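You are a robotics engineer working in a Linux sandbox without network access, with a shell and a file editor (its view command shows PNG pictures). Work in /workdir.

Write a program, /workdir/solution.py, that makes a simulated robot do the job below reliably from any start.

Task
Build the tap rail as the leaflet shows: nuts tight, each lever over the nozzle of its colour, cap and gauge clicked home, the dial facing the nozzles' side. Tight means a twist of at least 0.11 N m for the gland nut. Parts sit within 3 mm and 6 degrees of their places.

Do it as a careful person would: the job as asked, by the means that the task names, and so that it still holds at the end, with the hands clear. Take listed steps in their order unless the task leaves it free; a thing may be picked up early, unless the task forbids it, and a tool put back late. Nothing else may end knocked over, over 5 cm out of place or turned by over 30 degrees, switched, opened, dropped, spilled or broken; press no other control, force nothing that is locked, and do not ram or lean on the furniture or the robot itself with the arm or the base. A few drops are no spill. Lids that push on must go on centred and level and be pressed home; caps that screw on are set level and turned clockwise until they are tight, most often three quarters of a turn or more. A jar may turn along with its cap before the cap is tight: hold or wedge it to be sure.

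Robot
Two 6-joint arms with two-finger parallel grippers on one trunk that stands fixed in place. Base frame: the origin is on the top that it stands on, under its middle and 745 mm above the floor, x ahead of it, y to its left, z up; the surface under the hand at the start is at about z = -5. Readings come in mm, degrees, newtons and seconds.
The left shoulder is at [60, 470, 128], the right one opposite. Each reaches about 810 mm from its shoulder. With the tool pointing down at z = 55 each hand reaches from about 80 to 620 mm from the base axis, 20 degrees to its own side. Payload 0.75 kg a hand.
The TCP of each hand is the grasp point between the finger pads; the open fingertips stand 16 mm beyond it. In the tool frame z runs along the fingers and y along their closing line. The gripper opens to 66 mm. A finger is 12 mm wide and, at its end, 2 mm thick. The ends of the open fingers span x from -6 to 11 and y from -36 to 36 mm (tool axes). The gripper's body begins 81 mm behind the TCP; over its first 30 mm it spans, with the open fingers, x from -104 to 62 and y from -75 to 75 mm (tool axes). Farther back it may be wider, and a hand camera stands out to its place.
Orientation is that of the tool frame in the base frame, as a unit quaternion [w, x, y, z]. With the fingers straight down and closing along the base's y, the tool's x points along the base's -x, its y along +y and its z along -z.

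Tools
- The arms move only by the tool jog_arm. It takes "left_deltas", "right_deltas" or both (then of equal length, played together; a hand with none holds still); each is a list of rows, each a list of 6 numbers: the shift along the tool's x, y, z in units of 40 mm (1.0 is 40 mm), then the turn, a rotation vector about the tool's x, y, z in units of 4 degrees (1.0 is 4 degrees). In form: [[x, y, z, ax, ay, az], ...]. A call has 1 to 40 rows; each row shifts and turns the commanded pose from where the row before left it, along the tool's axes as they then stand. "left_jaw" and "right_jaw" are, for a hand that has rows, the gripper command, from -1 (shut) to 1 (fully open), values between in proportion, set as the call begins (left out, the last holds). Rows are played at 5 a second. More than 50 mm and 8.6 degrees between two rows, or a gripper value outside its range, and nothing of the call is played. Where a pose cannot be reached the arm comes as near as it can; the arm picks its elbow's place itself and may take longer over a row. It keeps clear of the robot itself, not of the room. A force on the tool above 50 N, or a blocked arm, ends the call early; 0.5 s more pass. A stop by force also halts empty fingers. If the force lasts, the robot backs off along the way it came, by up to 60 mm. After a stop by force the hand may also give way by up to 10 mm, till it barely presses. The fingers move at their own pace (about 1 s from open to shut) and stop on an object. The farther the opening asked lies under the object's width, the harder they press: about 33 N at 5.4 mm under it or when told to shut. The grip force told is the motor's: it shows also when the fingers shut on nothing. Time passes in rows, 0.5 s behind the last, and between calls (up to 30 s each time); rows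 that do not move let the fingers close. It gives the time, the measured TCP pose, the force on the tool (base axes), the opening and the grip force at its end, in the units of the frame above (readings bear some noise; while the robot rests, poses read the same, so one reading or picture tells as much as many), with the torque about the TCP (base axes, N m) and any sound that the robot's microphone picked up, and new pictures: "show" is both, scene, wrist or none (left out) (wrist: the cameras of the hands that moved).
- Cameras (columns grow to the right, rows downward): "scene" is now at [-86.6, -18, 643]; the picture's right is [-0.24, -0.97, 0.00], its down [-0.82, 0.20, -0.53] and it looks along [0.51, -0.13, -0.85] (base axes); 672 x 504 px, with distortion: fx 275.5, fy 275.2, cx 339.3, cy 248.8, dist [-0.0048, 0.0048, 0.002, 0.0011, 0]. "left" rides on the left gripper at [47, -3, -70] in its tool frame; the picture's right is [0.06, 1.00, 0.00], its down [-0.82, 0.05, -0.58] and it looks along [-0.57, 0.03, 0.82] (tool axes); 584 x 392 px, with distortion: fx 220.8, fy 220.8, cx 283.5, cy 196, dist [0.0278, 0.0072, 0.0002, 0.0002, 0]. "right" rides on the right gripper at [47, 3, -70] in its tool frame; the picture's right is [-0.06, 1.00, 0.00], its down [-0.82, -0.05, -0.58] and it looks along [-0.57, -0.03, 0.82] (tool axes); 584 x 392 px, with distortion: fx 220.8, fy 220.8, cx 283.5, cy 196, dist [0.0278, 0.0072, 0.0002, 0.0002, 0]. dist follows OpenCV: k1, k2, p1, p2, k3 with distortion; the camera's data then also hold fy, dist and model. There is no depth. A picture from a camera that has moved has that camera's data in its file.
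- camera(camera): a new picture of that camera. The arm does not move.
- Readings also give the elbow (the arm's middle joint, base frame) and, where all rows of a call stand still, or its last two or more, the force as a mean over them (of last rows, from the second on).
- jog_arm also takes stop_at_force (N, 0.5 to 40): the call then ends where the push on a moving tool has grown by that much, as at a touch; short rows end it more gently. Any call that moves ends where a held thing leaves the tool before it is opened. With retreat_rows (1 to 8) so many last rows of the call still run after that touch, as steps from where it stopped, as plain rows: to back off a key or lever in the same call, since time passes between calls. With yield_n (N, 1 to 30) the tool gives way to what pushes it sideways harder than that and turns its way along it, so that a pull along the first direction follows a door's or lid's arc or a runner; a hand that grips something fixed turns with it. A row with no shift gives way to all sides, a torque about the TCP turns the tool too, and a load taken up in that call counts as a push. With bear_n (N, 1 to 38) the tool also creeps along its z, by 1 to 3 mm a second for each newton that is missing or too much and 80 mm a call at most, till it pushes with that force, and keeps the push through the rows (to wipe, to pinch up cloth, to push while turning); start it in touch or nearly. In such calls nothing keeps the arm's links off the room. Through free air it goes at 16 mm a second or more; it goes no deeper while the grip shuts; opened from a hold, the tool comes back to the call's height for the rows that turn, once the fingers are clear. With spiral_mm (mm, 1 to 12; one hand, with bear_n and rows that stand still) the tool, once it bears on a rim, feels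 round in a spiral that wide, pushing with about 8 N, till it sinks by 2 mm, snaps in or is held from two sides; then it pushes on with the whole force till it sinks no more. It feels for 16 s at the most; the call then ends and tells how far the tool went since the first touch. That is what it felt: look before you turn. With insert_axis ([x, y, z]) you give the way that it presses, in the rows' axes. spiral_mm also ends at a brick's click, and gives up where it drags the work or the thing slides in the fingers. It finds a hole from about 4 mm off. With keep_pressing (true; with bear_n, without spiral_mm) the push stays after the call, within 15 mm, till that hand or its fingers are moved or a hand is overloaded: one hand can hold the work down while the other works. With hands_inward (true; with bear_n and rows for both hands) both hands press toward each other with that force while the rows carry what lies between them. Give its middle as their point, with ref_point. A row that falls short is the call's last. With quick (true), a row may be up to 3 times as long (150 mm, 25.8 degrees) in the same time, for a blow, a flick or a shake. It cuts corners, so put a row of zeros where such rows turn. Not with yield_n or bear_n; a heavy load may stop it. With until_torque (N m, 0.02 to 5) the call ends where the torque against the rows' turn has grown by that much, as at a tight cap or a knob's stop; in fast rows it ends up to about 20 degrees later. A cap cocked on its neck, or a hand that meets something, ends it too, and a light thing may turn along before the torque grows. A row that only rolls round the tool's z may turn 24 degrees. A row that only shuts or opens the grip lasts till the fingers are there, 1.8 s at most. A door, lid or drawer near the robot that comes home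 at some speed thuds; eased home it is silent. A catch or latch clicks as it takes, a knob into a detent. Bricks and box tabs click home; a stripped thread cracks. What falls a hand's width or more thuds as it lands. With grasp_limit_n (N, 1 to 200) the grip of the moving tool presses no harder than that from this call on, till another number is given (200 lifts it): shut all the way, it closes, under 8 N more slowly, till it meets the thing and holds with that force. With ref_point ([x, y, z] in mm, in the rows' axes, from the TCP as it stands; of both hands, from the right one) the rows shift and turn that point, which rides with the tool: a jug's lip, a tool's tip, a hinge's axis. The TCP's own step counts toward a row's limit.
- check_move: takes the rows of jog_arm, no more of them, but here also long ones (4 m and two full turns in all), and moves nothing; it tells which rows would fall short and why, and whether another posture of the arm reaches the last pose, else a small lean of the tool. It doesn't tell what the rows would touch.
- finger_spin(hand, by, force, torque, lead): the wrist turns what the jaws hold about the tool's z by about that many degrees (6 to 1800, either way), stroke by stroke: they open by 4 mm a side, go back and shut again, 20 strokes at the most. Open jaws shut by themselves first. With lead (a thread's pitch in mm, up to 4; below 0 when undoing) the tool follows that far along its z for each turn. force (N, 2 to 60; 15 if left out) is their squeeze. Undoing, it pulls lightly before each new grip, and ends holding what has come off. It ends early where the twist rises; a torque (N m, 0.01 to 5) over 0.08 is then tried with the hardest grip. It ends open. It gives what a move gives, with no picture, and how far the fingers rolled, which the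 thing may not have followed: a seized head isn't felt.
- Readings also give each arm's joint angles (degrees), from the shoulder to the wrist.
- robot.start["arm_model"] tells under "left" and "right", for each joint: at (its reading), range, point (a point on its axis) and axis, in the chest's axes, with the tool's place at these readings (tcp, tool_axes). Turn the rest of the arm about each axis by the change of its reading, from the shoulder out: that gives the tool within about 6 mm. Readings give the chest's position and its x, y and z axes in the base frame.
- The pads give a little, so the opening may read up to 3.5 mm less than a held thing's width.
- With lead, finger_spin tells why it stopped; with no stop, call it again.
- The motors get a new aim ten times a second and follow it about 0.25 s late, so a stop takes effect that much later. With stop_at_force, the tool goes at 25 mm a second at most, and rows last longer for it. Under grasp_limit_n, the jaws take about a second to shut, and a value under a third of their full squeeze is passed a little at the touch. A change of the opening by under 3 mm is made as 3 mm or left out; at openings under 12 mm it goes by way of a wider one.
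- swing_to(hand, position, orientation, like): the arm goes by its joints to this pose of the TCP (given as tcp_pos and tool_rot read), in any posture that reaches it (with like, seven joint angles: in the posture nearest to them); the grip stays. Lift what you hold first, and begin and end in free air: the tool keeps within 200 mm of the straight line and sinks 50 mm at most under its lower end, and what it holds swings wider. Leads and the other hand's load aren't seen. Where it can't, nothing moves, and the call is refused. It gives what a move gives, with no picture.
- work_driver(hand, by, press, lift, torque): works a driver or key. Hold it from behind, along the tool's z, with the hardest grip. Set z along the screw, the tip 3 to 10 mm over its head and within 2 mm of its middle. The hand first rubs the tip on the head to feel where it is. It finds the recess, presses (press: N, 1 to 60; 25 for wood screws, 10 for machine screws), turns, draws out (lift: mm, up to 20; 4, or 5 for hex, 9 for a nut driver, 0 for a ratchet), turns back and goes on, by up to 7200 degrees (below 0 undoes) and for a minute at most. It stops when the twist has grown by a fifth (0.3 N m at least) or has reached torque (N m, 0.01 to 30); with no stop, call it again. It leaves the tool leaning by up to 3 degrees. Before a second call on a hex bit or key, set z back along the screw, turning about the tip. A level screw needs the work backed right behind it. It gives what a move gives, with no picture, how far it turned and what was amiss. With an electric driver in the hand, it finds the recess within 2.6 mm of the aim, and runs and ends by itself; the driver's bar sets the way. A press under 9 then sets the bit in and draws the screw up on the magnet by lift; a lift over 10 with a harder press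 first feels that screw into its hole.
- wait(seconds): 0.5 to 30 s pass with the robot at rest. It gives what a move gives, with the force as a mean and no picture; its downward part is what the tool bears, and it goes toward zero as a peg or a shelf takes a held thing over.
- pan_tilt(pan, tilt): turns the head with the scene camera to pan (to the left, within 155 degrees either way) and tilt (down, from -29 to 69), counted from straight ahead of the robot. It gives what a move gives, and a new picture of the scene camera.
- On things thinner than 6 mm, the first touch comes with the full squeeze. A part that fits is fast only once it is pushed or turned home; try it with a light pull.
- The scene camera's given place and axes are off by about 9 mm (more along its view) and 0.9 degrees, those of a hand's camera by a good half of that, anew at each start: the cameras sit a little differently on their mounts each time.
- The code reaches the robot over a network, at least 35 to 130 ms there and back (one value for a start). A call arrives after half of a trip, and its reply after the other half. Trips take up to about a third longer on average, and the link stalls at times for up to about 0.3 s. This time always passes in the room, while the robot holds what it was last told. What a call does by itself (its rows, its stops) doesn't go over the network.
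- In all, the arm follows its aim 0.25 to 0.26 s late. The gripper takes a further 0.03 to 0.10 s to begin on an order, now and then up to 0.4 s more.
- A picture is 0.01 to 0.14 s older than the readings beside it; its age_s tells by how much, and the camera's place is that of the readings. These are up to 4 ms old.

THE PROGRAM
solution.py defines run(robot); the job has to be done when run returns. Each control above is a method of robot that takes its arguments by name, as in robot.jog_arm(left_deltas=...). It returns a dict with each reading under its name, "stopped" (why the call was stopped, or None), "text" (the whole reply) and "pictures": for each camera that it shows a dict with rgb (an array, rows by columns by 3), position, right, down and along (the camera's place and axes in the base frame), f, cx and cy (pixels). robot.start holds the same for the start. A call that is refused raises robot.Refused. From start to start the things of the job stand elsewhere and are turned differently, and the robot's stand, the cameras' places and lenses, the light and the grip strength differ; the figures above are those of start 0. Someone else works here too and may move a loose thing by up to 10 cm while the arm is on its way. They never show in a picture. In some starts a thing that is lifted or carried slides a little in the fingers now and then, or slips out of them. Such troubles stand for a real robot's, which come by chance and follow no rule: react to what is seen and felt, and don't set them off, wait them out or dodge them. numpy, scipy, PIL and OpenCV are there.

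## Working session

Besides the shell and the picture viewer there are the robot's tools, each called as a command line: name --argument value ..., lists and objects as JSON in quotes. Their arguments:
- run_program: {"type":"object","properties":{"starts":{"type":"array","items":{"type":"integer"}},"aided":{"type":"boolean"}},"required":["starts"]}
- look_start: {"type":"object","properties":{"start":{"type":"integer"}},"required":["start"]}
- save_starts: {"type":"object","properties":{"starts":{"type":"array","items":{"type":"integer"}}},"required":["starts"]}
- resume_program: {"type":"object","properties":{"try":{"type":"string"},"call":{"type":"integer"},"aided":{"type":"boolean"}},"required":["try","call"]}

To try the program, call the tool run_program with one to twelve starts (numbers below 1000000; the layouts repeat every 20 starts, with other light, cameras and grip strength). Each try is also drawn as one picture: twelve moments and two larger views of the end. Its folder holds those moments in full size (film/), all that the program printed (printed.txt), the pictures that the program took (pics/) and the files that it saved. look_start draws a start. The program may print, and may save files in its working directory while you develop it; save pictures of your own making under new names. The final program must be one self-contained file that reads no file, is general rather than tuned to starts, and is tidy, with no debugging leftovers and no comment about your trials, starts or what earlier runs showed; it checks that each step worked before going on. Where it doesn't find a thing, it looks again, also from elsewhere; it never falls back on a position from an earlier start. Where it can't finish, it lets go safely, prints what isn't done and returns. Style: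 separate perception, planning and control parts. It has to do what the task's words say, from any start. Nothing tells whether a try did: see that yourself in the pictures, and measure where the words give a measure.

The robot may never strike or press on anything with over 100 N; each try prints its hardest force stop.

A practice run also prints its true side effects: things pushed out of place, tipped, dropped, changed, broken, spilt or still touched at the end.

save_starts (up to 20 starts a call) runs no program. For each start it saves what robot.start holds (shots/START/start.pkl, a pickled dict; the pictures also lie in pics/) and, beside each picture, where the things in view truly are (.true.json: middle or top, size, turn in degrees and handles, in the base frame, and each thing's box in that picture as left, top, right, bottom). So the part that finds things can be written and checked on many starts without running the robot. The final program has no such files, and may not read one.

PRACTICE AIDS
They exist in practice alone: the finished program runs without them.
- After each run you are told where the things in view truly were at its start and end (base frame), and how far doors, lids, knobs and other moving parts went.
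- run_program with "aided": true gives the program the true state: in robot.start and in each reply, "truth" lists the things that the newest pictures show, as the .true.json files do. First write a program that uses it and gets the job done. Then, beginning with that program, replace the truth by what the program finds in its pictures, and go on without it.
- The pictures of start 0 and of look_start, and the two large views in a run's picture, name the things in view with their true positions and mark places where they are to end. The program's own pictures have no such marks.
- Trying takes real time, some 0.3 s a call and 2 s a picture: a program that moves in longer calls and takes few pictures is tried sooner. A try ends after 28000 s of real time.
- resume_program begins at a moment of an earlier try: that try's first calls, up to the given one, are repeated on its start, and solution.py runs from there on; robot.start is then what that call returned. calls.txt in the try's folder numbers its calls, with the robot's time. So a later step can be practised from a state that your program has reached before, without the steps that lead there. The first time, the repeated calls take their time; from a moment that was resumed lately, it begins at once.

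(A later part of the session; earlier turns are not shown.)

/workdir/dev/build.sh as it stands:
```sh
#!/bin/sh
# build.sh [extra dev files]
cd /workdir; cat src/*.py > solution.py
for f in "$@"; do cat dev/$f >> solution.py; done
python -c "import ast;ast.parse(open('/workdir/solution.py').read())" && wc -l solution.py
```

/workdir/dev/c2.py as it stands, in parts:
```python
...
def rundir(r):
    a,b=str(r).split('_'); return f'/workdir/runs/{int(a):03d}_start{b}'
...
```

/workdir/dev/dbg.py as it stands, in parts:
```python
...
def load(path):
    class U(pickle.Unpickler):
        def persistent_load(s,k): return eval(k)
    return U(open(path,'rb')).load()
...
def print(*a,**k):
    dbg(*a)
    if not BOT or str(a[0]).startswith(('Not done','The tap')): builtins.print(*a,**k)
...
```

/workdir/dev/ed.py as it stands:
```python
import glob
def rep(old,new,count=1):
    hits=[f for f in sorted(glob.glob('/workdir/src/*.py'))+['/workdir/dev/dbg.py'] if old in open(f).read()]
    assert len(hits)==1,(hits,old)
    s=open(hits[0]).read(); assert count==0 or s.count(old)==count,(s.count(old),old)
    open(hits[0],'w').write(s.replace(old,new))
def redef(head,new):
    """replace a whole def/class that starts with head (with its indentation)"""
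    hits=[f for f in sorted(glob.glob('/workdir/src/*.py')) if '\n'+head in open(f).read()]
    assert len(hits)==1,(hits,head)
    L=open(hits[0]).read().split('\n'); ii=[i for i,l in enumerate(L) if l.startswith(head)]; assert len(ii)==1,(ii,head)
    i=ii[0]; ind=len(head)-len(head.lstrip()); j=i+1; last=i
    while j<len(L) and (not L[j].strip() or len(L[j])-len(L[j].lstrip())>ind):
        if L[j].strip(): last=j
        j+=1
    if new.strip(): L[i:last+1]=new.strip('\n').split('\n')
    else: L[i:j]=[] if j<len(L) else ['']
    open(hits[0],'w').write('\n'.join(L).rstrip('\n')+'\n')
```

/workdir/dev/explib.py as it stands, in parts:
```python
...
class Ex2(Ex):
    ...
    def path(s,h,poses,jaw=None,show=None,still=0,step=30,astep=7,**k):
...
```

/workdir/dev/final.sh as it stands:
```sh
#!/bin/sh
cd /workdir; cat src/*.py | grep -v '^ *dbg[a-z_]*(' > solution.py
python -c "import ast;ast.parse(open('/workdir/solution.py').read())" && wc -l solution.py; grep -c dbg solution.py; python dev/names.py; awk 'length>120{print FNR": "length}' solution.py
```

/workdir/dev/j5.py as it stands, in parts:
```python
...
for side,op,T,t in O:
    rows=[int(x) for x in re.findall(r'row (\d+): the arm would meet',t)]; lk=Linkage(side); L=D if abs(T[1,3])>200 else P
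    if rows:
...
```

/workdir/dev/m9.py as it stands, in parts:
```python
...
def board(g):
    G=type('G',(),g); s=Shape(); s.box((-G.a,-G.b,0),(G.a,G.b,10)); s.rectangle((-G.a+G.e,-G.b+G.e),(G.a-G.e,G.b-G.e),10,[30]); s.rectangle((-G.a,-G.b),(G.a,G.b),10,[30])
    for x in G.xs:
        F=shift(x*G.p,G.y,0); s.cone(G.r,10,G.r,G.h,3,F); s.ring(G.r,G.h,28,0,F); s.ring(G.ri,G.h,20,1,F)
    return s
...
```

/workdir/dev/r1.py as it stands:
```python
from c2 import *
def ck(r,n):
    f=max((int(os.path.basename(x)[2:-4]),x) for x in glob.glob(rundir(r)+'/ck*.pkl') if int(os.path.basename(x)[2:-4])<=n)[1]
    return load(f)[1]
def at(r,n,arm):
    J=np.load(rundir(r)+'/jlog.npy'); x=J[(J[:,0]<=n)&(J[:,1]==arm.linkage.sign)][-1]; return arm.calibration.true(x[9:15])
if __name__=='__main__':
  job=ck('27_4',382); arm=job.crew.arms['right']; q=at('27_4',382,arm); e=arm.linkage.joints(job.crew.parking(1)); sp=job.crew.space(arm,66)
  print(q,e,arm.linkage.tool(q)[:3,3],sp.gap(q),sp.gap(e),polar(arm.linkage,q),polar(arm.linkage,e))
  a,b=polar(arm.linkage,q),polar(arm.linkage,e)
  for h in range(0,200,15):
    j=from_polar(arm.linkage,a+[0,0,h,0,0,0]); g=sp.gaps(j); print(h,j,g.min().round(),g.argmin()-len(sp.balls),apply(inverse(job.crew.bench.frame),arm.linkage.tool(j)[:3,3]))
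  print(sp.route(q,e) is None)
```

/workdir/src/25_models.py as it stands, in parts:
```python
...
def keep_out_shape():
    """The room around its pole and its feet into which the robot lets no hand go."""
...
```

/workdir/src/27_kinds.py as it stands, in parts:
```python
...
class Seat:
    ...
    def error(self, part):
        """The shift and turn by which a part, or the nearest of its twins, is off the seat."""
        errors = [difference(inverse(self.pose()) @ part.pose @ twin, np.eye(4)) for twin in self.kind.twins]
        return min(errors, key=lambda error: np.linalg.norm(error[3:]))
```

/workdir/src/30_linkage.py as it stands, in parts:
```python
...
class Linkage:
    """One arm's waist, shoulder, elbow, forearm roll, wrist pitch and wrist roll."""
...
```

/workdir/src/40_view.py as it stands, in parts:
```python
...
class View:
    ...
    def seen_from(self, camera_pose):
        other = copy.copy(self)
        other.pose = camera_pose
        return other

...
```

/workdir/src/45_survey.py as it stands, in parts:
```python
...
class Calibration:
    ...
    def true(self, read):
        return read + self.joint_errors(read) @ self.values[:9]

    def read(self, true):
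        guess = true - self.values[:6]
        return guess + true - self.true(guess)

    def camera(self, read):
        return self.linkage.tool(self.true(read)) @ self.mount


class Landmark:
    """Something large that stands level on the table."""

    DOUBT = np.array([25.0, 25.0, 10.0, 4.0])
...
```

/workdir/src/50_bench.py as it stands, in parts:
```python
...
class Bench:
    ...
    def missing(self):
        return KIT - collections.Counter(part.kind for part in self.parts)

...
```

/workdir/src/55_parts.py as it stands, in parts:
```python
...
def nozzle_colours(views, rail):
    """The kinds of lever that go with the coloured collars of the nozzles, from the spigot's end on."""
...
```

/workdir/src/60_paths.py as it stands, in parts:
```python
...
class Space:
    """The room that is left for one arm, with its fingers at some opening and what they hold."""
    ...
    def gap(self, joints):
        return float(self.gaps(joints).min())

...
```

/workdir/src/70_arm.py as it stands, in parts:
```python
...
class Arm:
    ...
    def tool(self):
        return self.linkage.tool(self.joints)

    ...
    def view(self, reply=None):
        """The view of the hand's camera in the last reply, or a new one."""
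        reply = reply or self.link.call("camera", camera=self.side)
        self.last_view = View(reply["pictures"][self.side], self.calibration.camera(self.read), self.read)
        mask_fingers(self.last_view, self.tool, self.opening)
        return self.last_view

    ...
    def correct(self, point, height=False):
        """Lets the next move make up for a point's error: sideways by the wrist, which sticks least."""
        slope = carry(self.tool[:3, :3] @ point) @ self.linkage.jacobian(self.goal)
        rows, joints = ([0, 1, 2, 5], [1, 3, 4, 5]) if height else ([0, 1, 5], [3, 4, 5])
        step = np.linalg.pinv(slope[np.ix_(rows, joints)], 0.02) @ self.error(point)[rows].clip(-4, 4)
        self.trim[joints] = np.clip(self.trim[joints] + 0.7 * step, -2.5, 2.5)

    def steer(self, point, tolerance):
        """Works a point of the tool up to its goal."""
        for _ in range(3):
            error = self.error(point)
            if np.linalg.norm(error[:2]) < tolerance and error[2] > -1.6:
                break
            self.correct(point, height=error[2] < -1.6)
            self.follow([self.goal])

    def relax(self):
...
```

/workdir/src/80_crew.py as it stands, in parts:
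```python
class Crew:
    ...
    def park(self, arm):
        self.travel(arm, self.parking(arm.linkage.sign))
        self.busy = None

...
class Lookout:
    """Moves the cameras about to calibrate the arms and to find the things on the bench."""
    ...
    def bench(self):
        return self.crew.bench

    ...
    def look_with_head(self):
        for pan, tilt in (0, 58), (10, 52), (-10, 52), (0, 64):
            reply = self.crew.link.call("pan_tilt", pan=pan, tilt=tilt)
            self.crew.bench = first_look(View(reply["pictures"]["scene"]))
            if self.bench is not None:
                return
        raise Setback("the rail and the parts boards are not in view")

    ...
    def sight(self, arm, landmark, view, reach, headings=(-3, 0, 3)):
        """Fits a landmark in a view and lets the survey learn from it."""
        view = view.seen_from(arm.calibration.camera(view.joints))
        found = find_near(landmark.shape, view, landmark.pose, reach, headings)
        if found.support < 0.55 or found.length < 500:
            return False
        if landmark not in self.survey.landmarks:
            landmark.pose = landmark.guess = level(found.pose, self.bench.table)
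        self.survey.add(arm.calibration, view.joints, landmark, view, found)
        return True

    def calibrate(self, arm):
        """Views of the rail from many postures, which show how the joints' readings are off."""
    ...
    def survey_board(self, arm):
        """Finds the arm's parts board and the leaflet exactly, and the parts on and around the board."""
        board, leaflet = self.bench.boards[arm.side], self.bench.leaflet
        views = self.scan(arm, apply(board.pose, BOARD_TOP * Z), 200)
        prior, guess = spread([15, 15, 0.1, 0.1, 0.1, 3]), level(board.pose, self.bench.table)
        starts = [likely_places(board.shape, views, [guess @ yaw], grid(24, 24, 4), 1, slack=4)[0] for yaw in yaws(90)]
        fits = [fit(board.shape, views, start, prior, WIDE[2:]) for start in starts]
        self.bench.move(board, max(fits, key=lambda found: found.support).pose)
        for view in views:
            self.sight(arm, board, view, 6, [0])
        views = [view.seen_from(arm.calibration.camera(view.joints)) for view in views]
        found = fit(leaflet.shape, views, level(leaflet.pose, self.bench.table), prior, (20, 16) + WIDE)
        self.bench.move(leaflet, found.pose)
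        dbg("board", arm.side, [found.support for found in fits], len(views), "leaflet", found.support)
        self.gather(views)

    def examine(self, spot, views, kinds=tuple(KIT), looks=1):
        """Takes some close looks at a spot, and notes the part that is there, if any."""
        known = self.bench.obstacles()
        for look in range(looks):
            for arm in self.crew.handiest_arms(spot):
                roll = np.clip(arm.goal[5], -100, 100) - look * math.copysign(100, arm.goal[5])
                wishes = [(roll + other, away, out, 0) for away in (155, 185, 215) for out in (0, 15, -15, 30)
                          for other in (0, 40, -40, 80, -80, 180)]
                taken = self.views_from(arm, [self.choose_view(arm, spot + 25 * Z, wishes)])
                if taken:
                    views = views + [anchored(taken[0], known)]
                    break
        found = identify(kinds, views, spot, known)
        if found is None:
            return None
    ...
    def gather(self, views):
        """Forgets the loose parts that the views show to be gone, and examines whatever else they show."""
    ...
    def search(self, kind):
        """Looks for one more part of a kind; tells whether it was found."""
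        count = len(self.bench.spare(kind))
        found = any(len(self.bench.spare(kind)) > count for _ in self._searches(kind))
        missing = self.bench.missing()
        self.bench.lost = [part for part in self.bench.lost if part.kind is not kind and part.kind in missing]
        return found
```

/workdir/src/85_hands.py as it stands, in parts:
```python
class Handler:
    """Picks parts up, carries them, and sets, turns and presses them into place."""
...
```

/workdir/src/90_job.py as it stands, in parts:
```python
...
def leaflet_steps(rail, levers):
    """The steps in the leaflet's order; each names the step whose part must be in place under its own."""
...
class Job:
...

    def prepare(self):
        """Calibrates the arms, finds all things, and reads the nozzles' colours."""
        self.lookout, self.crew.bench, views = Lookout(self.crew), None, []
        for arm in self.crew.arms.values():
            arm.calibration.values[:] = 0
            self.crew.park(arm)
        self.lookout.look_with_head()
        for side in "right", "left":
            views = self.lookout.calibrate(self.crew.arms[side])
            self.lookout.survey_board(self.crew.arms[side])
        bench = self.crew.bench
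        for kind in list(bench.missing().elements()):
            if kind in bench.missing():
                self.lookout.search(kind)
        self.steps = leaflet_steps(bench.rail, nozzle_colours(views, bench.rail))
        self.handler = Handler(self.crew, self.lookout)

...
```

```bash
cd /workdir/dev && cat jl.py | cut -c1-250; python jl.py 40_203 125 134 | cut -c1-220; python jl.py 40_211 100 107 | cut -c1-220;  ./S 40 211 480 505 "END\|CHANGED\| low" | cut -c1-150; python jl.py 40_211 502 517 | cut -c1-220
```

```text
from c2 import *
np.set_printoptions(suppress=True,linewidth=220,precision=1)
J=np.load(rundir(sys.argv[1])+'/jlog.npy')
for x in J[(J[:,0]>=int(sys.argv[2]))&(J[:,0]<=int(sys.argv[3]))]:
    L=Linkage('right' if x[1]>0 else 'left'); print(int(x[0]),int(x[2]),'tip',apply(L.tool(x[9:15]),17*Z),'q',x[9:15],'aim-read',x[3:9]-x[9:15],'F',x[33:36])
125 8 tip [422.4  70.8 133.9] q [-31.8  38.6  57.9 -43.3  89.  103.2] aim-read [ 0.1 -1.8 -1.5 -0.2  0.6 -0.5] F [ 0.8 -0.8 -4.3]
126 25 tip [392.3  43.3 127.9] q [-51.5  39.8  45.6  -1.5  93.6 -69.8] aim-read [-0.3 -0.7 -0.4  0.3 -0.2 -0.2] F [-7.9 10.8 -2.9]
127 6 tip [393.9  41.3  83.4] q [-52.1  40.9  52.1   0.1  86.5 -70.9] aim-read [-0.  -0.6  0.3  0.1 -0.2 -0. ] F [ 1.4 -1.1  2.5]
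128 3 tip [394.1  42.5  75.1] q [-52.2  39.9  55.4   0.4  83.3 -71.1] aim-read [-0.  -2.5  0.8  0.2 -0.8 -0.1] F [  8.1 -10.    0.8]
129 3 tip [394.4  43.5  58.2] q [-52.2  40.7  57.2   0.6  81.1 -71.4] aim-read [ 0.1 -0.6 -0.1  0.1  0.2  0. ] F [ 1.2 -1.9  2.2]
130 2 tip [394.1  44.2  52.5] q [-52.1  40.7  58.3   0.6  80.  -71.4] aim-read [ 0.2 -1.2 -0.6  0.2  0.5 -0. ] F [ 4.5 -7.3  0.4]
131 1 tip [394.1  44.3  52.6] q [-52.1  40.7  58.3   0.6  80.  -71.5] aim-read [ 0.2 -1.1 -0.6  0.3  0.3 -0. ] F [-1.9  2.5 -2.3]
132 1 tip [395.7  44.8  52.6] q [-52.1  40.8  58.2   1.   80.  -71.5] aim-read [ 0.1 -1.2 -0.4  0.1  0.1 -0. ] F [ 3.8 -5.2  0.9]
133 4 tip [395.6  44.   52.4] q [-52.2  40.8  58.2   1.1  79.8 -70.9] aim-read [ 0.2 -1.2 -0.5  0.1  0.3 -0.6] F [ 0.1 -2.   0.3]
134 1 tip [395.4  44.   52.4] q [-52.2  40.8  58.2   0.9  79.9 -70.3] aim-read [-0.  -1.4 -0.5  0.1 -0.1 -0.6] F [ 1.  -0.4  0.3]
100 8 tip [269.2 -28.3 129.4] q [-66.2  39.8  45.3  -2.7  94.1 -39.8] aim-read [-0.1 -0.2 -1.1  0.   0.4  0.1] F [-5.  11.1 -2.9]
101 2 tip [270.2 -30.3 127.9] q [-66.2  41.1  43.2  -2.5  95.3 -40.2] aim-read [ 0.1 -0.9  0.3  0.1 -0.6 -0.1] F [-4.3 10.4 -3.8]
102 6 tip [270.7 -28.9  82.9] q [-66.2  40.   53.8  -2.2  85.3 -40.5] aim-read [-0.2 -1.1 -0.6  0.2  0.3 -0.1] F [ 3.3 -7.3  0.7]
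103 3 tip [270.4 -29.7  72.3] q [-66.   40.1  55.6  -3.1  83.1 -39.8] aim-read [ 0.2 -2.3  0.4 -0.3 -0.5  0.2] F [  5.1 -10.5   0.4]
104 3 tip [270.5 -28.7  59.7] q [-65.8  40.8  56.8  -3.2  81.8 -39.6] aim-read [ 0.1 -0.6  0.3  0.2 -0.5 -0.3] F [ 0.1 -0.9  3. ]
105 2 tip [270.  -27.7  51.4] q [-65.8  40.8  58.4  -3.2  80.2 -39.8] aim-read [ 0.1 -0.5 -0.7  0.3  0.3 -0.5] F [ 2.2 -5.7  2.7]
106 1 tip [270.6 -27.9  51.2] q [-65.9  40.8  58.4  -3.   80.  -40. ] aim-read [ 0.1 -0.5 -0.7  0.3  0.2 -0.3] F [ 1.7 -5.3  2.7]
107 4 tip [270.4 -28.3  50.6] q [-65.9  40.8  58.5  -3.   79.8 -40.1] aim-read [ 0.2 -0.6 -0.8  0.2  0.4 -0.3] F [ 0.4 -1.5  2.9]
480 locate blue lever q 0.84 135 [0.0 0.1 0.0 -0.0 -0.3 -0.2] yaw128 tilt6 T[1.4 -0.8 2.8] yaw128 tilt5
481 locate blue lever q 0.80 152 [-0.1 -0.0 -0.1 0.1 0.1 -0.0] yaw128 tilt6 T[1.7 -1.4 2.9] yaw128 tilt5
484 reached err [-0.0 -0.4 -1.8 0.0 0.1 -0.0] F [2.1 1.7 1.9] T 0.02 w 35.80 roll 33
486 in hand blue lever q 0.64 112 [-0.6 -0.0 0.2 0.1 -0.7 -0.1] yaw128 tilt5 T[1.8 -1.2 2.6] yaw128 tilt5
491 inspect blue lever q 0.81 129 [-0.2 0.3 -1.2 -0.8 1.0 -0.6] yaw129 tilt7 T[1.5 -0.7 3.4] yaw129 tilt6
492 inspect blue lever q 0.77 276 [-0.5 -0.6 1.3 0.1 0.7 -0.2] yaw129 tilt7 T[1.7 -0.7 2.2] yaw129 tilt6
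492 sits blue lever [0.1 1.2 2.6 7.3 -0.7 -0.6]
492 ===== blanking cap, clicked home real 1066 cpu 137 sim 918.3
492 MOVE blanking cap [258.8 371.5 15.0] left hold (0 0 9) tilts 25 25 open 38.20 to [344.9 -116.9 31.5] seat cost 5.11 cpu 138
495 locate blanking cap q 0.83 102 [1.1 -0.2 -0.3 -0.1 -0.2 -0.0] yaw-6 tilt0 T[-0.8 -1.3 3.9] yaw-21 tilt0
496 locate blanking cap q 0.82 123 [0.3 0.2 -0.5 -0.1 0.1 0.0] yaw-6 tilt0 T[-1.1 -1.5 4.4] yaw-21 tilt0
499 reached err [0.3 -0.4 -0.3 0.1 0.2 -0.1] F [-0.1 -1.5 2.0] T 0.12 w 38.10 roll -86
501 in hand blanking cap q 0.73 97 [-1.8 0.2 1.8 0.1 -0.6 0.2] yaw-6 tilt0 T[-3.7 -1.6 3.3] yaw-21 tilt0
502 in hand blanking cap q 0.72 95 [-0.0 0.0 0.1 0.1 -0.1 0.0] yaw-66 tilt0 T[-0.7 -0.1 6.2] yaw-80 tilt1
502 base s 0.66 344 [-0.2 1.3 -0.0 0.3 -0.0 0.1]
503 in hand blanking cap q 0.55 58 [0.2 -0.0 -0.2 0.0 0.5 -0.0] yaw-66 tilt1 T[-0.0 -0.4 6.6] yaw-80 tilt1
503 base s 0.66 259 [0.1 -0.0 0.1 0.3 -0.1 -0.0]
502 19 tip [ 343.7 -119.2   69. ] q [-65.9  49.2  43.1   5.3  63.9 -21.4] aim-read [ 0.2 -0.2 -0.7 -0.  -0.2  0.4] F [-0.3  0.5  2.3]
503 4 tip [ 344.2 -118.    59.5] q [-65.8  49.5  44.3   5.6  62.7 -21.8] aim-read [ 0.1 -0.1 -1.   0.3  0.2 -0. ] F [ 1.3 -2.5  2.7]
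504 2 tip [ 348.4 -117.4   59. ] q [-65.9  49.   45.6   6.9  61.1 -22.1] aim-read [ 0.  -2.4 -0.6  0.1 -0.2 -0.3] F [  6.1 -11.   -1.5]
505 2 tip [ 348.8 -118.1   56.4] q [-65.8  49.1  46.1   6.9  60.3 -22.9] aim-read [ 0.  -1.7 -0.7 -0.1  0.1  0.3] F [ 4.9 -9.3  0.5]
506 1 tip [ 348.6 -118.2   56.4] q [-65.8  49.   46.1   6.8  60.3 -22.5] aim-read [ 0.  -1.7 -0.7 -0.3  0.4  0.6] F [ 1.2 -2.8 -2.2]
507 1 tip [ 346.9 -118.7   55.9] q [-65.8  49.   46.2   6.3  60.3 -21.8] aim-read [ 0.  -1.7 -0.8  0.1  0.6 -0. ] F [  4.8 -10.8   0.1]
508 1 tip [ 347.1 -116.3   55.8] q [-65.8  49.   46.2   6.6  61.  -22.3] aim-read [ 0.  -1.7 -0.7  0.3  0.  -0.3] F [-0.6  0.4 -3.2]
509 1 tip [ 348.5 -117.3   57.5] q [-65.8  49.   46.    6.9  60.7 -22.5] aim-read [ 0.  -1.6 -0.6  0.  -0.4 -0.1] F [-2.1  4.6 -3.4]
510 2 tip [ 348.6 -120.    59.1] q [-65.8  48.9  46.    6.7  60.  -22.5] aim-read [ 0.  -0.9 -0.1  0.1 -0.3 -0.1] F [ 0.2 -1.7  1.7]
511 2 tip [ 347.9 -118.3   50.4] q [-65.8  49.5  46.3   6.7  59.9 -22.5] aim-read [ 0.  -0.6 -0.1  0.1 -0.3 -0.1] F [-4.5 11.9  1. ]
512 2 tip [ 348.3 -118.6   50.3] q [-65.8  49.6  46.1   6.7  60.  -22.5] aim-read [ 0.  -0.4  0.5  0.3 -0.8 -0.2] F [-4.1  8.8  4.9]
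513 2 tip [ 349.8 -119.3   46.9] q [-65.8  49.6  46.9   7.1  58.7 -22.6] aim-read [-0.  -0.3  0.  -0.1  0.2 -0.2] F [ 3.6 -6.9  2.9]
514 2 tip [ 349.6 -118.1   42.3] q [-65.7  49.7  47.6   6.8  58.3 -22.6] aim-read [-0.1 -0.2 -0.3 -0.2  0.5 -0.2] F [ 4.3 -7.   3.1]
515 1 tip [ 349.7 -118.2   41.7] q [-65.7  49.7  47.8   6.7  58.  -22.5] aim-read [-0.  -1.5 -0.7  0.1  0.3 -0. ] F [ 3.2 -9.8 -0.1]
516 3 tip [ 349.1 -116.5   40.6] q [-65.7  49.6  48.    6.9  58.3 -22.6] aim-read [-0.  -1.5 -0.9 -0.  -0.   0. ] F [ 2.5 -4.9 -1.1]
517 8 tip [327.  -96.3 107.6] q [-66.9  39.2  54.4   7.   61.8 -23.5] aim-read [-0.  -2.2 -0.3  0.1  0.2  0.2] F [  5.6 -12.4  -0.4]
```

```bash
cd /workdir/dev && cat > q5.py <<'E'
import glob,re,sys,numpy as np,collections
R=collections.defaultdict(list)
for f in sorted(glob.glob(f'/workdir/runs/{sys.argv[1]}_start*/log.txt')):
    L=open(f).read().split('\n'); seen=collections.Counter()
    for a,b in zip(L,L[1:]):
        if ' MOVE ' in a and ' locate ' in b:
            k=' '.join(b.split()[2:4]); seen[k]+=1
            if seen[k]>1: continue
            v=np.array(re.search(r'\[(.*?)\]',b).group(1).split(),float); R[k.split()[1]].append(np.linalg.norm(v[:2]))
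for k,v in R.items(): print(k,len(v),np.percentile(v,[50,75,90]).round(1))
E
python q5.py '0[34]?'; cat > e1.py <<'E'
from ed import *
rep('''            views = self.lookout.calibrate(self.crew.arms[side])
            self.lookout.survey_board(self.crew.arms[side])
''','''            views += self.lookout.calibrate(self.crew.arms[side])
        for side in "left", "right":
            self.lookout.survey_board(self.crew.arms[side])
''')
rep('''            error = self.error(point)
            if np.linalg.norm(error[:2]) < tolerance and error[2] > -1.6:
                break
            self.correct(point, height=error[2] < -1.6)
''','''            error = self.error(point)
            off_height = not -1.6 < error[2] < 3.5
            if np.linalg.norm(error[:2]) < tolerance and not off_height:
                break
            self.correct(point, off_height)
''')
E
grep -h colours ../runs/040*/log.txt ../runs/035*/log.txt | cut -c1-100
```

```text
plug 64 [0.2 0.3 0.5]
nut 61 [0.4 0.7 1.1]
lever 181 [2.6 4.5 6.5]
cap 61 [0.5 1.  1.6]
gauge 59 [2.4 4.6 6.2]
58 colours ((0.83 0.01 0.00) (0.01 0.89 0.00) (0.07 0.01 0.67))
61 colours ((0.82 0.05 0.00) (0.02 0.92 0.00) (0.01 0.00 0.75))
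57 colours ((0.90 0.01 0.00) (0.02 0.91 0.00) (0.06 0.03 0.65))
57 colours ((0.71 0.09 0.00) (0.01 0.91 0.00) (0.06 0.03 0.52))
59 colours ((0.67 0.11 0.00) (0.01 0.89 0.00) (0.06 0.13 0.37))
59 colours ((0.73 0.13 0.00) (0.01 0.92 0.00) (0.00 0.01 0.71))
60 colours ((0.72 0.08 0.00) (0.01 0.95 0.00) (0.01 0.04 0.69))
58 colours ((0.74 0.07 0.00) (0.01 0.93 0.00) (0.04 0.06 0.61))
59 colours ((0.83 0.04 0.00) (0.01 0.88 0.00) (0.05 0.01 0.62))
62 colours ((0.76 0.08 0.00) (0.01 0.95 0.00) (0.01 0.00 0.76))
62 colours ((0.56 0.12 0.00) (0.00 0.95 0.00) (0.02 0.09 0.60))
57 colours ((0.81 0.06 0.00) (0.02 0.83 0.00) (0.03 0.01 0.42))
56 colours ((0.89 0.03 0.00) (0.01 0.87 0.00) (0.02 0.01 0.72))
58 colours ((0.74 0.11 0.00) (0.04 0.83 0.00) (0.13 0.15 0.36))
```

```bash
cd /workdir/dev && cat > e1.py <<'E'
from ed import *
redef('    def prepare(','''
    def prepare(self):
        """Calibrates the arms, finds all things, and reads the nozzles' colours."""
        self.lookout, self.crew.bench = Lookout(self.crew), None
        for arm in self.crew.arms.values():
            arm.calibration.values[:] = 0
            self.crew.park(arm)
        levers = self.lookout.take_stock()
        self.steps = leaflet_steps(self.crew.bench.rail, levers)
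        self.handler = Handler(self.crew, self.lookout)
''')
rep('''        """Finds the arm's parts board and the leaflet exactly, and the parts on and around the board."""''','''        """Finds the arm's parts board and the leaflet exactly. Returns views of all that lies around the board."""''')
rep('''"leaflet", found.support)
        self.gather(views)
''','''"leaflet", found.support)
        return views

    def take_stock(self):
        """Finds the large things, and then the parts. Returns the kinds of lever in the order of their nozzles."""
        left, right, scans = self.crew.arms["left"], self.crew.arms["right"], {}
        self.look_with_head()
        for arm in right, left:
            levers = nozzle_colours(self.calibrate(arm), self.bench.rail)
            scans[arm] = self.survey_board(arm)
        for arm in left, right:
            self.gather([arm.calibration.placed(view) for view in scans[arm]])
        for kind in list(self.bench.missing().elements()):
            if kind in self.bench.missing():
                self.search(kind)
        return levers
''')
rep('''view.seen_from(arm.calibration.camera(view.joints))''','''arm.calibration.placed(view)''',3)
rep('''        return self.linkage.tool(self.true(read)) @ self.mount
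''','''        return self.linkage.tool(self.true(read)) @ self.mount

    def placed(self, view):
        """An earlier view with its camera where it is now known to have been."""
        return view.seen_from(self.camera(view.joints))
''')
rep('''            error = self.error(point)
            if np.linalg.norm(error[:2]) < tolerance and error[2] > -1.6:
                break
            self.correct(point, height=error[2] < -1.6)
''','''            error = self.error(point)
            off_height = not -1.6 < error[2] < 3.5
            if np.linalg.norm(error[:2]) < tolerance and not off_height:
                break
            self.correct(point, off_height)
''')
rep('''        left, right, scans = self.crew.arms["left"], self.crew.arms["right"], {}
        self.look_with_head()
        for arm in right, left:
            levers = nozzle_colours(self.calibrate(arm), self.bench.rail)
            scans[arm] = self.survey_board(arm)
        for arm in left, right:
            self.gather([arm.calibration.placed(view) for view in scans[arm]])
''','''        left, right = self.crew.arms["left"], self.crew.arms["right"]
        self.look_with_head()
        self.calibrate(right)
        right_views = self.survey_board(right)
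        levers = nozzle_colours(self.calibrate(left), self.bench.rail)
        left_views = self.survey_board(left)
        for arm, views in (left, left_views), (right, right_views):
            self.gather([arm.calibration.placed(view) for view in views])
''')
E
PYTHONPATH=. python3 e1.py; cat > q6.py <<'E'
from r1 import *
import re
for f in sorted(glob.glob('/workdir/runs/0[2-4]*/log.txt')):
    r=f.split('/')[-2].replace('start','')
    if not os.path.exists(rundir(r)+'/jlog.npy'): continue
    J=np.load(rundir(r)+'/jlog.npy')
    for l in open(f):
        if "would meet" in l and 'jog_arm' in l:
            n=int(l.split()[0]); side='left' if 'left hand' in l else 'right'; L=Linkage(side); x=J[(J[:,0]>=n)&(J[:,1]==L.sign)]
            y=J[(J[:,0]<n)&(J[:,1]==L.sign)]
            print(r,n,side,re.search(r'short by.*?mm',l).group(0),'before',y[-1][3:9].round(),Space(L,keep_out_shape(),40).gap(y[-1][3:9]))
E
python q6.py | tail -20
```

```text
030_46 162 left short by 16.0 mm before [-102.   41.   28.   64.  109.   78.] -42.23012102829122
030_46 165 left short by 3.0 mm before [-105.   38.   28.   65.  112.   77.] -57.24310124741065
030_46 168 left short by 11.0 mm before [-106.   34.   30.   65.  113.   76.] -59.605677519603034
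030_46 171 left short by 10.0 mm before [-108.   32.   28.   67.  115.   77.] -48.26304223322054
030_46 174 left short by 14.0 mm before [-109.   29.   28.   67.  116.   76.] -46.41405927690472
030_46 177 left short by 6.0 mm before [-110.   26.   29.   67.  117.   75.] -45.4193776716359
031_67 571 right short by 13.0 mm before [ -12.  -10.  155.   54.   65. -145.] 8.72216915086965
032_70 316 left short by 6.0 mm before [-32. -37. 150.  -7.  60.  56.] 7.809119042380061
036_123 596 left short by 5.0 mm before [-63. -18. 149.  10.  62. -74.] 1.382405457417903
036_123 600 left short by 4.0 mm before [-64. -19. 149.  10.  62. -73.] 1.3092682012101022
036_123 603 left short by 4.0 mm before [-68. -24. 143.   9.  73. -74.] 20.53171742306231
036_134 213 left short by 4.0 mm before [-37. -12. 174. -94.  63.  70.] -43.17591056386931
036_134 217 left short by 26.0 mm before [-37. -29. 171. -84.  63.  49.] -28.521298984286506
036_134 221 left short by 13.0 mm before [-36. -31. 169. -77.  61.  39.] -14.417550901625027
037_123 656 left short by 5.0 mm before [-68. -24. 144.   9.  73. -75.] 14.449492912202402
037_123 659 left short by 5.0 mm before [-68. -24. 143.   9.  73. -74.] 20.535543560109023
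037_123 663 left short by 6.0 mm before [-65. -19. 149.  11.  62. -76.] 0.14575009229123737
038_150 269 left short by 3.0 mm before [-24. -34. 149. -12.  62.  58.] 16.309415670324142
040_203 559 left short by 9.0 mm before [ -81.  -23.  148.   28.   74. -126.] -1.8117837328456012
040_203 565 left short by 4.0 mm before [ -80.  -23.  149.   28.   73. -124.] -3.6933750355345722
```

```bash
cd /workdir && sh dev/final.sh && sh dev/build.sh dbg.py
```

```text
2708 solution.py
0
unused globals set()
2855 solution.py
```

run_program --starts '[210,214,215,216,217,218,219,227]' --aided true

```text
start 210: the program ran to its end; ended at 1498 s after 945 calls; force stops 0; side effects: none; picture: runs/041_start210/film.png
truly, at the start (base frame, mm): tap rail middle [240.0, -13.0, 22.0], turned -145.0 degrees; taper plug middle [323.0, 316.0, 33.0], turned 158.0 degrees; red tap lever middle [220.0, -227.0, 12.0], turned -21.0 degrees; taper plug middle [346.0, 111.0, 5.0], turned 21.0 degrees; yellow tap lever middle [409.0, -388.0, 12.0], turned -56.0 degrees; taper plug middle [209.0, 239.0, 33.0], turned 87.0 degrees; blue tap lever middle [406.0, -274.0, 12.0], turned -74.0 degrees; gland nut middle [189.0, 346.0, 10.0], turned -74.0 degrees; gland nut middle [117.0, 207.0, 9.0], turned -165.0 degrees; gland nut middle [265.0, 207.0, 12.0], turned 180.0 degrees; blanking cap middle [123.0, 289.0, 15.0], turned -109.0 degrees; pressure gauge middle [278.0, -417.0, 16.0], turned -148.0 degrees; tap rail leaflet middle [523.0, 46.0, 128.0], turned -86.0 degrees; tap rail parts board middle [305.0, -306.0, 8.0], turned -81.0 degrees; tap rail parts board middle [231.0, 245.0, 8.0], turned -82.0 degrees
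truly, at the end (base frame, mm): tap rail middle [240.0, -13.0, 22.0], turned -145.0 degrees; taper plug middle [240.0, -13.0, 52.0], turned 35.0 degrees; red tap lever middle [284.0, 40.0, 74.0], turned -146.0 degrees; taper plug middle [186.0, -50.0, 52.0], turned -146.0 degrees; yellow tap lever middle [230.0, 2.0, 74.0], turned -145.0 degrees; blue tap lever middle [175.0, -36.0, 74.0], turned -146.0 degrees; gland nut middle [186.0, -50.0, 48.0], turned 51.0 degrees; gland nut middle [294.0, 25.0, 48.0], turned -116.0 degrees; gland nut middle [240.0, -13.0, 48.0], turned 169.0 degrees; blanking cap middle [339.0, 55.0, 38.0], turned -103.0 degrees; pressure gauge middle [141.0, -81.0, 62.0], turned -145.0 degrees; tap rail parts board middle [305.0, -306.0, 8.0], turned -81.0 degrees; tap rail parts board middle [231.0, 245.0, 8.0], turned -82.0 degrees
The tap rail is built.

start 214: the program ran to its end; ended at 1321 s after 672 calls; force stops 0; side effects: none; picture: runs/041_start214/film.png
truly, at the start (base frame, mm): tap rail middle [219.0, -37.0, 22.0], turned -150.0 degrees; taper plug middle [287.0, 315.0, 33.0], turned 52.0 degrees; red tap lever middle [332.0, -238.0, 12.0], turned -98.0 degrees; taper plug middle [225.0, 251.0, 33.0], turned 24.0 degrees; yellow tap lever middle [251.0, -180.0, 4.0], turned -174.0 degrees; taper plug middle [400.0, 144.0, 5.0], turned -153.0 degrees; blue tap lever middle [397.0, -320.0, 12.0], turned 77.0 degrees; gland nut middle [215.0, 327.0, 12.0], turned -169.0 degrees; gland nut middle [170.0, 220.0, 12.0], turned -118.0 degrees; gland nut middle [277.0, 222.0, 12.0], turned -94.0 degrees; blanking cap middle [163.0, 346.0, 15.0], turned -39.0 degrees; pressure gauge middle [311.0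, -364.0, 16.0], turned 75.0 degrees; tap rail leaflet middle [530.0, 48.0, 128.0], turned -82.0 degrees; tap rail parts board middle [247.0, 258.0, 8.0], turned -82.0 degrees; tap rail parts board middle [321.0, -297.0, 8.0], turned -82.0 degrees
truly, at the end (base frame, mm): tap rail middle [219.0, -37.0, 22.0], turned -150.0 degrees; taper plug middle [276.0, -4.0, 52.0], turned 29.0 degrees; red tap lever middle [267.0, 12.0, 74.0], turned -151.0 degrees; taper plug middle [219.0, -37.0, 52.0], turned 29.0 degrees; yellow tap lever middle [210.0, -21.0, 74.0], turned -151.0 degrees; blue tap lever middle [152.0, -55.0, 74.0], turned -149.0 degrees; gland nut middle [276.0, -4.0, 48.0], turned 156.0 degrees; gland nut middle [162.0, -70.0, 48.0], turned -102.0 degrees; gland nut middle [219.0, -37.0, 48.0], turned -136.0 degrees; blanking cap middle [323.0, 23.0, 38.0], turned -22.0 degrees; pressure gauge middle [115.0, -97.0, 62.0], turned -149.0 degrees; tap rail parts board middle [321.0, -297.0, 8.0], turned -82.0 degrees; tap rail parts board middle [247.0, 258.0, 8.0], turned -82.0 degrees
The tap rail is built.

start 215: the program ran to its end; ended at 1155 s after 620 calls; force stops 0; side effects: none; picture: runs/041_start215/film.png
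truly, at the start (base frame, mm): tap rail middle [322.0, -55.0, 18.0], turned 3.0 degrees; taper plug middle [355.0, 135.0, 1.0], turned -165.0 degrees; red tap lever middle [478.0, -243.0, 8.0], turned -82.0 degrees; taper plug middle [271.0, 344.0, 29.0], turned 35.0 degrees; yellow tap lever middle [408.0, -365.0, 8.0], turned -166.0 degrees; taper plug middle [365.0, 287.0, 29.0], turned -58.0 degrees; blue tap lever middle [264.0, -269.0, 8.0], turned -26.0 degrees; gland nut middle [204.0, 336.0, 8.0], turned -33.0 degrees; gland nut middle [325.0, 246.0, 8.0], turned -77.0 degrees; gland nut middle [273.0, 186.0, 8.0], turned 102.0 degrees; blanking cap middle [99.0, 265.0, 2.0], turned 88.0 degrees; pressure gauge middle [401.0, -209.0, 12.0], turned -6.0 degrees; tap rail parts board middle [376.0, -296.0, 4.0], turned -86.0 degrees; tap rail parts board middle [260.0, 263.0, 4.0], turned -76.0 degrees; tap rail leaflet middle [575.0, 37.0, 124.0], turned -76.0 degrees
truly, at the end (base frame, mm): tap rail middle [320.0, -57.0, 18.0], turned 3.0 degrees; taper plug middle [386.0, -53.0, 48.0], turned 3.0 degrees; red tap lever middle [256.0, -78.0, 70.0], turned 3.0 degrees; taper plug middle [255.0, -60.0, 48.0], turned 3.0 degrees; yellow tap lever middle [321.0, -75.0, 70.0], turned 3.0 degrees; taper plug middle [320.0, -57.0, 48.0], turned 3.0 degrees; blue tap lever middle [388.0, -71.0, 70.0], turned 3.0 degrees; gland nut middle [254.0, -61.0, 45.0], turned -76.0 degrees; gland nut middle [386.0, -54.0, 45.0], turned -94.0 degrees; gland nut middle [320.0, -57.0, 45.0], turned 42.0 degrees; blanking cap middle [200.0, -63.0, 35.0], turned 94.0 degrees; pressure gauge middle [440.0, -51.0, 59.0], turned 2.0 degrees; tap rail parts board middle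 [260.0, 263.0, 4.0], turned -76.0 degrees; tap rail parts board middle [375.0, -296.0, 4.0], turned -86.0 degrees
The tap rail is built.

start 216: the program ran to its end; ended at 1390 s after 705 calls; force stops 0; side effects: none; picture: runs/041_start216/film.png
truly, at the start (base frame, mm): tap rail middle [270.0, 36.0, 24.0], turned 81.0 degrees; taper plug middle [296.0, 416.0, 25.0], turned 88.0 degrees; red tap lever middle [221.0, -352.0, 14.0], turned -1.0 degrees; taper plug middle [378.0, 274.0, 35.0], turned -10.0 degrees; yellow tap lever middle [284.0, -220.0, 14.0], turned 156.0 degrees; taper plug middle [370.0, 392.0, 35.0], turned -139.0 degrees; blue tap lever middle [395.0, -318.0, 12.0], turned -38.0 degrees; gland nut middle [276.0, 360.0, 14.0], turned 11.0 degrees; gland nut middle [215.0, 413.0, 11.0], turned -30.0 degrees; gland nut middle [252.0, 239.0, 14.0], turned 135.0 degrees; blanking cap middle [203.0, 306.0, 17.0], turned -90.0 degrees; pressure gauge middle [297.0, -370.0, 14.0], turned -107.0 degrees; tap rail parts board middle [276.0, -253.0, 10.0], turned -90.0 degrees; tap rail leaflet middle [535.0, 77.0, 130.0], turned -92.0 degrees; tap rail parts board middle [273.0, 307.0, 10.0], turned -90.0 degrees
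truly, at the end (base frame, mm): tap rail middle [270.0, 36.0, 24.0], turned 81.0 degrees; taper plug middle [270.0, 35.0, 54.0], turned 82.0 degrees; red tap lever middle [278.0, -33.0, 76.0], turned 80.0 degrees; taper plug middle [260.0, -30.0, 54.0], turned -100.0 degrees; yellow tap lever middle [288.0, 33.0, 76.0], turned 82.0 degrees; taper plug middle [280.0, 101.0, 54.0], turned -100.0 degrees; blue tap lever middle [298.0, 98.0, 76.0], turned 80.0 degrees; gland nut middle [260.0, -29.0, 50.0], turned -11.0 degrees; gland nut middle [281.0, 101.0, 50.0], turned -117.0 degrees; gland nut middle [270.0, 36.0, 50.0], turned 104.0 degrees; blanking cap middle [251.0, -83.0, 40.0], turned 102.0 degrees; pressure gauge middle [289.0, 154.0, 64.0], turned 81.0 degrees; tap rail parts board middle [273.0, 307.0, 10.0], turned -90.0 degrees; tap rail parts board middle [276.0, -253.0, 10.0], turned -90.0 degrees
The tap rail is built.

start 217: the program ran to its end; ended at 1109 s after 572 calls; force stops 0; side effects: none; picture: runs/041_start217/film.png
truly, at the start (base frame, mm): tap rail middle [260.0, 7.0, 18.0], turned 163.0 degrees; taper plug middle [352.0, 344.0, 28.0], turned -23.0 degrees; red tap lever middle [398.0, -254.0, 8.0], turned 142.0 degrees; taper plug middle [249.0, 271.0, 28.0], turned 145.0 degrees; yellow tap lever middle [266.0, -303.0, 8.0], turned 99.0 degrees; taper plug middle [405.0, 250.0, 0.0], turned -101.0 degrees; blue tap lever middle [302.0, -222.0, 8.0], turned -15.0 degrees; gland nut middle [201.0, 339.0, 8.0], turned 52.0 degrees; gland nut middle [167.0, 160.0, 8.0], turned -111.0 degrees; gland nut middle [281.0, 197.0, 8.0], turned 75.0 degrees; blanking cap middle [104.0, 256.0, 1.0], turned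 -75.0 degrees; pressure gauge middle [322.0, -358.0, 12.0], turned -101.0 degrees; tap rail parts board middle [249.0, 254.0, 4.0], turned -88.0 degrees; tap rail leaflet middle [532.0, 2.0, 123.0], turned -86.0 degrees; tap rail parts board middle [296.0, -309.0, 3.0], turned -84.0 degrees
truly, at the end (base frame, mm): tap rail middle [260.0, 8.0, 18.0], turned 163.0 degrees; taper plug middle [259.0, 8.0, 47.0], turned -17.0 degrees; red tap lever middle [329.0, 5.0, 69.0], turned 162.0 degrees; taper plug middle [323.0, -12.0, 47.0], turned 162.0 degrees; yellow tap lever middle [264.0, 25.0, 69.0], turned 163.0 degrees; taper plug middle [196.0, 27.0, 47.0], turned -16.0 degrees; blue tap lever middle [202.0, 44.0, 69.0], turned 164.0 degrees; gland nut middle [260.0, 8.0, 44.0], turned 28.0 degrees; gland nut middle [323.0, -12.0, 44.0], turned -104.0 degrees; gland nut middle [196.0, 27.0, 44.0], turned 57.0 degrees; blanking cap middle [374.0, -27.0, 34.0], turned -62.0 degrees; pressure gauge middle [145.0, 42.0, 58.0], turned 163.0 degrees; tap rail parts board middle [296.0, -309.0, 3.0], turned -84.0 degrees; tap rail parts board middle [249.0, 254.0, 4.0], turned -88.0 degrees
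The tap rail is built.

start 218: the program ran to its end; ended at 1238 s after 633 calls; force stops 0; side effects: none; picture: runs/041_start218/film.png
truly, at the start (base frame, mm): tap rail middle [203.0, -6.0, 24.0], turned -131.0 degrees; taper plug middle [292.0, 288.0, 35.0], turned 11.0 degrees; red tap lever middle [169.0, -345.0, 14.0], turned -110.0 degrees; taper plug middle [330.0, 332.0, 35.0], turned 52.0 degrees; yellow tap lever middle [168.0, -189.0, 14.0], turned 115.0 degrees; taper plug middle [368.0, 240.0, 35.0], turned 73.0 degrees; blue tap lever middle [245.0, -203.0, 14.0], turned -157.0 degrees; gland nut middle [189.0, 283.0, 11.0], turned 87.0 degrees; gland nut middle [428.0, 303.0, 12.0], turned 78.0 degrees; gland nut middle [279.0, 175.0, 12.0], turned 87.0 degrees; blanking cap middle [217.0, 331.0, 18.0], turned 161.0 degrees; pressure gauge middle [293.0, -340.0, 18.0], turned -117.0 degrees; tap rail leaflet middle [525.0, 20.0, 130.0], turned -96.0 degrees; tap rail parts board middle [308.0, 278.0, 10.0], turned -98.0 degrees; tap rail parts board middle [229.0, -276.0, 10.0], turned -98.0 degrees
truly, at the end (base frame, mm): tap rail middle [203.0, -6.0, 24.0], turned -131.0 degrees; taper plug middle [159.0, -56.0, 54.0], turned 49.0 degrees; red tap lever middle [233.0, 56.0, 76.0], turned -131.0 degrees; taper plug middle [203.0, -6.0, 54.0], turned 48.0 degrees; yellow tap lever middle [190.0, 6.0, 76.0], turned -132.0 degrees; taper plug middle [246.0, 44.0, 54.0], turned 49.0 degrees; blue tap lever middle [146.0, -44.0, 76.0], turned -131.0 degrees; gland nut middle [246.0, 44.0, 50.0], turned 120.0 degrees; gland nut middle [203.0, -6.0, 50.0], turned 20.0 degrees; gland nut middle [159.0, -55.0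, 50.0], turned 56.0 degrees; blanking cap middle [282.0, 84.0, 41.0], turned 137.0 degrees; pressure gauge middle [124.0, -96.0, 64.0], turned -131.0 degrees; tap rail parts board middle [229.0, -276.0, 10.0], turned -98.0 degrees; tap rail parts board middle [308.0, 278.0, 10.0], turned -98.0 degrees
The tap rail is built.

start 219: the program ran to its end; ended at 1188 s after 641 calls; force stops 0; side effects: none; picture: runs/041_start219/film.png
truly, at the start (base frame, mm): tap rail middle [307.0, 2.0, 20.0], turned 6.0 degrees; taper plug middle [399.0, 388.0, 30.0], turned -173.0 degrees; red tap lever middle [311.0, -289.0, 10.0], turned 94.0 degrees; taper plug middle [464.0, 303.0, 3.0], turned 102.0 degrees; yellow tap lever middle [337.0, -364.0, 10.0], turned 20.0 degrees; taper plug middle [413.0, 325.0, 30.0], turned -166.0 degrees; blue tap lever middle [398.0, -191.0, 10.0], turned -107.0 degrees; gland nut middle [438.0, 212.0, 7.0], turned -178.0 degrees; gland nut middle [308.0, 303.0, 10.0], turned 13.0 degrees; gland nut middle [280.0, 204.0, 10.0], turned 136.0 degrees; blanking cap middle [180.0, 299.0, 3.0], turned 124.0 degrees; pressure gauge middle [451.0, -319.0, 14.0], turned 105.0 degrees; tap rail parts board middle [315.0, 287.0, 6.0], turned -83.0 degrees; tap rail parts board middle [394.0, -288.0, 5.0], turned -82.0 degrees; tap rail leaflet middle [623.0, -50.0, 125.0], turned -78.0 degrees
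truly, at the end (base frame, mm): tap rail middle [306.0, 3.0, 20.0], turned 6.0 degrees; taper plug middle [306.0, 4.0, 49.0], turned -174.0 degrees; red tap lever middle [243.0, -22.0, 71.0], turned 8.0 degrees; taper plug middle [372.0, 11.0, 49.0], turned -174.0 degrees; yellow tap lever middle [309.0, -14.0, 71.0], turned 7.0 degrees; taper plug middle [241.0, -4.0, 49.0], turned -172.0 degrees; blue tap lever middle [374.0, -7.0, 71.0], turned 6.0 degrees; gland nut middle [306.0, 3.0, 46.0], turned 149.0 degrees; gland nut middle [372.0, 11.0, 46.0], turned -28.0 degrees; gland nut middle [241.0, -4.0, 46.0], turned 114.0 degrees; blanking cap middle [187.0, -10.0, 36.0], turned 120.0 degrees; pressure gauge middle [426.0, 17.0, 60.0], turned 6.0 degrees; tap rail parts board middle [315.0, 287.0, 6.0], turned -83.0 degrees; tap rail parts board middle [394.0, -288.0, 5.0], turned -82.0 degrees
The tap rail is built.

start 227: the program ran to its end; ended at 1189 s after 587 calls; force stops 0; side effects: none; picture: runs/041_start227/film.png
truly, at the start (base frame, mm): tap rail middle [329.0, -65.0, 23.0], turned -97.0 degrees; taper plug middle [413.0, 177.0, 33.0], turned -180.0 degrees; red tap lever middle [365.0, -416.0, 13.0], turned 156.0 degrees; taper plug middle [481.0, 232.0, 6.0], turned -97.0 degrees; yellow tap lever middle [437.0, -411.0, 10.0], turned 40.0 degrees; taper plug middle [401.0, 218.0, 33.0], turned -55.0 degrees; blue tap lever middle [406.0, -272.0, 13.0], turned -66.0 degrees; gland nut middle [291.0, 295.0, 13.0], turned -13.0 degrees; gland nut middle [213.0, 213.0, 10.0], turned -103.0 degrees; gland nut middle [303.0, 167.0, 13.0], turned -33.0 degrees; blanking cap middle [238.0, 319.0, 16.0], turned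 -93.0 degrees; pressure gauge middle [235.0, -279.0, 17.0], turned 2.0 degrees; tap rail parts board middle [331.0, 220.0, 9.0], turned -91.0 degrees; tap rail parts board middle [319.0, -340.0, 8.0], turned -91.0 degrees; tap rail leaflet middle [578.0, -55.0, 128.0], turned -85.0 degrees
truly, at the end (base frame, mm): tap rail middle [329.0, -66.0, 23.0], turned -97.0 degrees; taper plug middle [329.0, -66.0, 52.0], turned 83.0 degrees; red tap lever middle [319.0, 1.0, 74.0], turned -96.0 degrees; taper plug middle [321.0, -131.0, 52.0], turned -97.0 degrees; yellow tap lever middle [311.0, -63.0, 74.0], turned -97.0 degrees; taper plug middle [337.0, 0.0, 52.0], turned -97.0 degrees; blue tap lever middle [303.0, -129.0, 74.0], turned -97.0 degrees; gland nut middle [337.0, 0.0, 49.0], turned -37.0 degrees; gland nut middle [329.0, -66.0, 49.0], turned -19.0 degrees; gland nut middle [321.0, -131.0, 49.0], turned -56.0 degrees; blanking cap middle [344.0, 53.0, 39.0], turned -105.0 degrees; pressure gauge middle [314.0, -185.0, 63.0], turned -98.0 degrees; tap rail parts board middle [321.0, -341.0, 8.0], turned -91.0 degrees; tap rail parts board middle [331.0, 220.0, 9.0], turned -91.0 degrees
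The tap rail is built.
```

```bash
cd /workdir/dev && ./SB 41 16 | grep -v "CHANGED blanking"; python q5.py 041; grep "=====" ../runs/041_start210/log.txt | cut -c1-50; grep -c " hop [1-9]" ../runs/04[01]*/log.txt | tr '\n' ' '
```

```text
== 041_start210 945 total real 1888 cpu 178
626 nut of the blue tap, tight: the gland nut doesn't go into its seat
626 SETBACK insert < set_in
== 041_start214 672 total real 1648 cpu 211
== 041_start215 620 total real 1454 cpu 165
308 CHANGED tap rail [322.0 -55.0 18.0] 3.00 0 -> [321.0 -57.0 18.0] 3.00 0
== 041_start216 705 total real 1691 cpu 230
129 nut of the red tap, tight: the gland nut is no longer where it was
129 SETBACK lose < locate < reach < grasp < pick
514 blanking cap, clicked home: stopped in row 8 (left hand): the held thing left the tool; the commanded pose is now the measured one
514 SETBACK follow < travel < look_from < insert < set_in
515 blanking cap, clicked home: the blanking cap slipped out of the fingers
515 SETBACK lose < check_grip < free_hand < advance < do
== 041_start217 572 total real 1428 cpu 181
== 041_start218 633 total real 1572 cpu 211
== 041_start219 641 total real 1457 cpu 167
== 041_start227 587 total real 1443 cpu 165
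117 plug of the blue tap: the taper plug is no longer where it was
117 SETBACK lose < locate < put
412 CHANGED yellow tap lever [437.0 -411.0 10.0] 40.00 19 -> [440.0 -411.0 10.0] 39.00 19
412 CHANGED pressure gauge [235.0 -279.0 17.0] 2.00 90 -> [237.0 -280.0 17.0] 3.00 90
412 CHANGED tap rail parts board [319.0 -340.0 8.0] -91.00 0 -> [321.0 -341.0 8.0] -91.00 0
plug 8 [0.2 0.3 0.6]
nut 8 [0.4 0.6 2.1]
lever 24 [0.3 0.7 1.1]
cap 8 [0.4 0.7 1.9]
gauge 8 [1.  1.9 2.4]
58 ===== plug of the red tap real 564 cpu 131 sim 
109 ===== plug of the yellow tap real 638 cpu 137 
134 ===== plug of the blue tap real 670 cpu 140 si
158 ===== nut of the red tap, tight real 700 cpu 1
252 ===== nut of the yellow tap, tight real 841 cp
339 ===== nut of the blue tap, tight real 986 cpu 
719 ===== red lever over its nozzle real 1530 cpu 
748 ===== yellow lever over its nozzle real 1576 c
787 ===== blue lever over its nozzle real 1644 cpu
845 ===== blanking cap, clicked home real 1735 cpu
892 ===== pressure gauge, clicked home real 1807 c
../runs/040_start203/log.txt:0 ../runs/040_start207/log.txt:0 ../runs/040_start209/log.txt:1 ../runs/040_start211/log.txt:1 ../runs/040_start212/log.txt:0 ../runs/040_start213/log.txt:0 ../runs/041_start210/log.txt:18 ../runs/041_start214/log.txt:0 ../runs/041_start215/log.txt:0 ../runs/041_start216/log.txt:0 ../runs/041_start217/log.txt:0 ../runs/041_start218/log.txt:0 ../runs/041_start219/log.txt:1 ../runs/041_start227/log.txt:0 
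```

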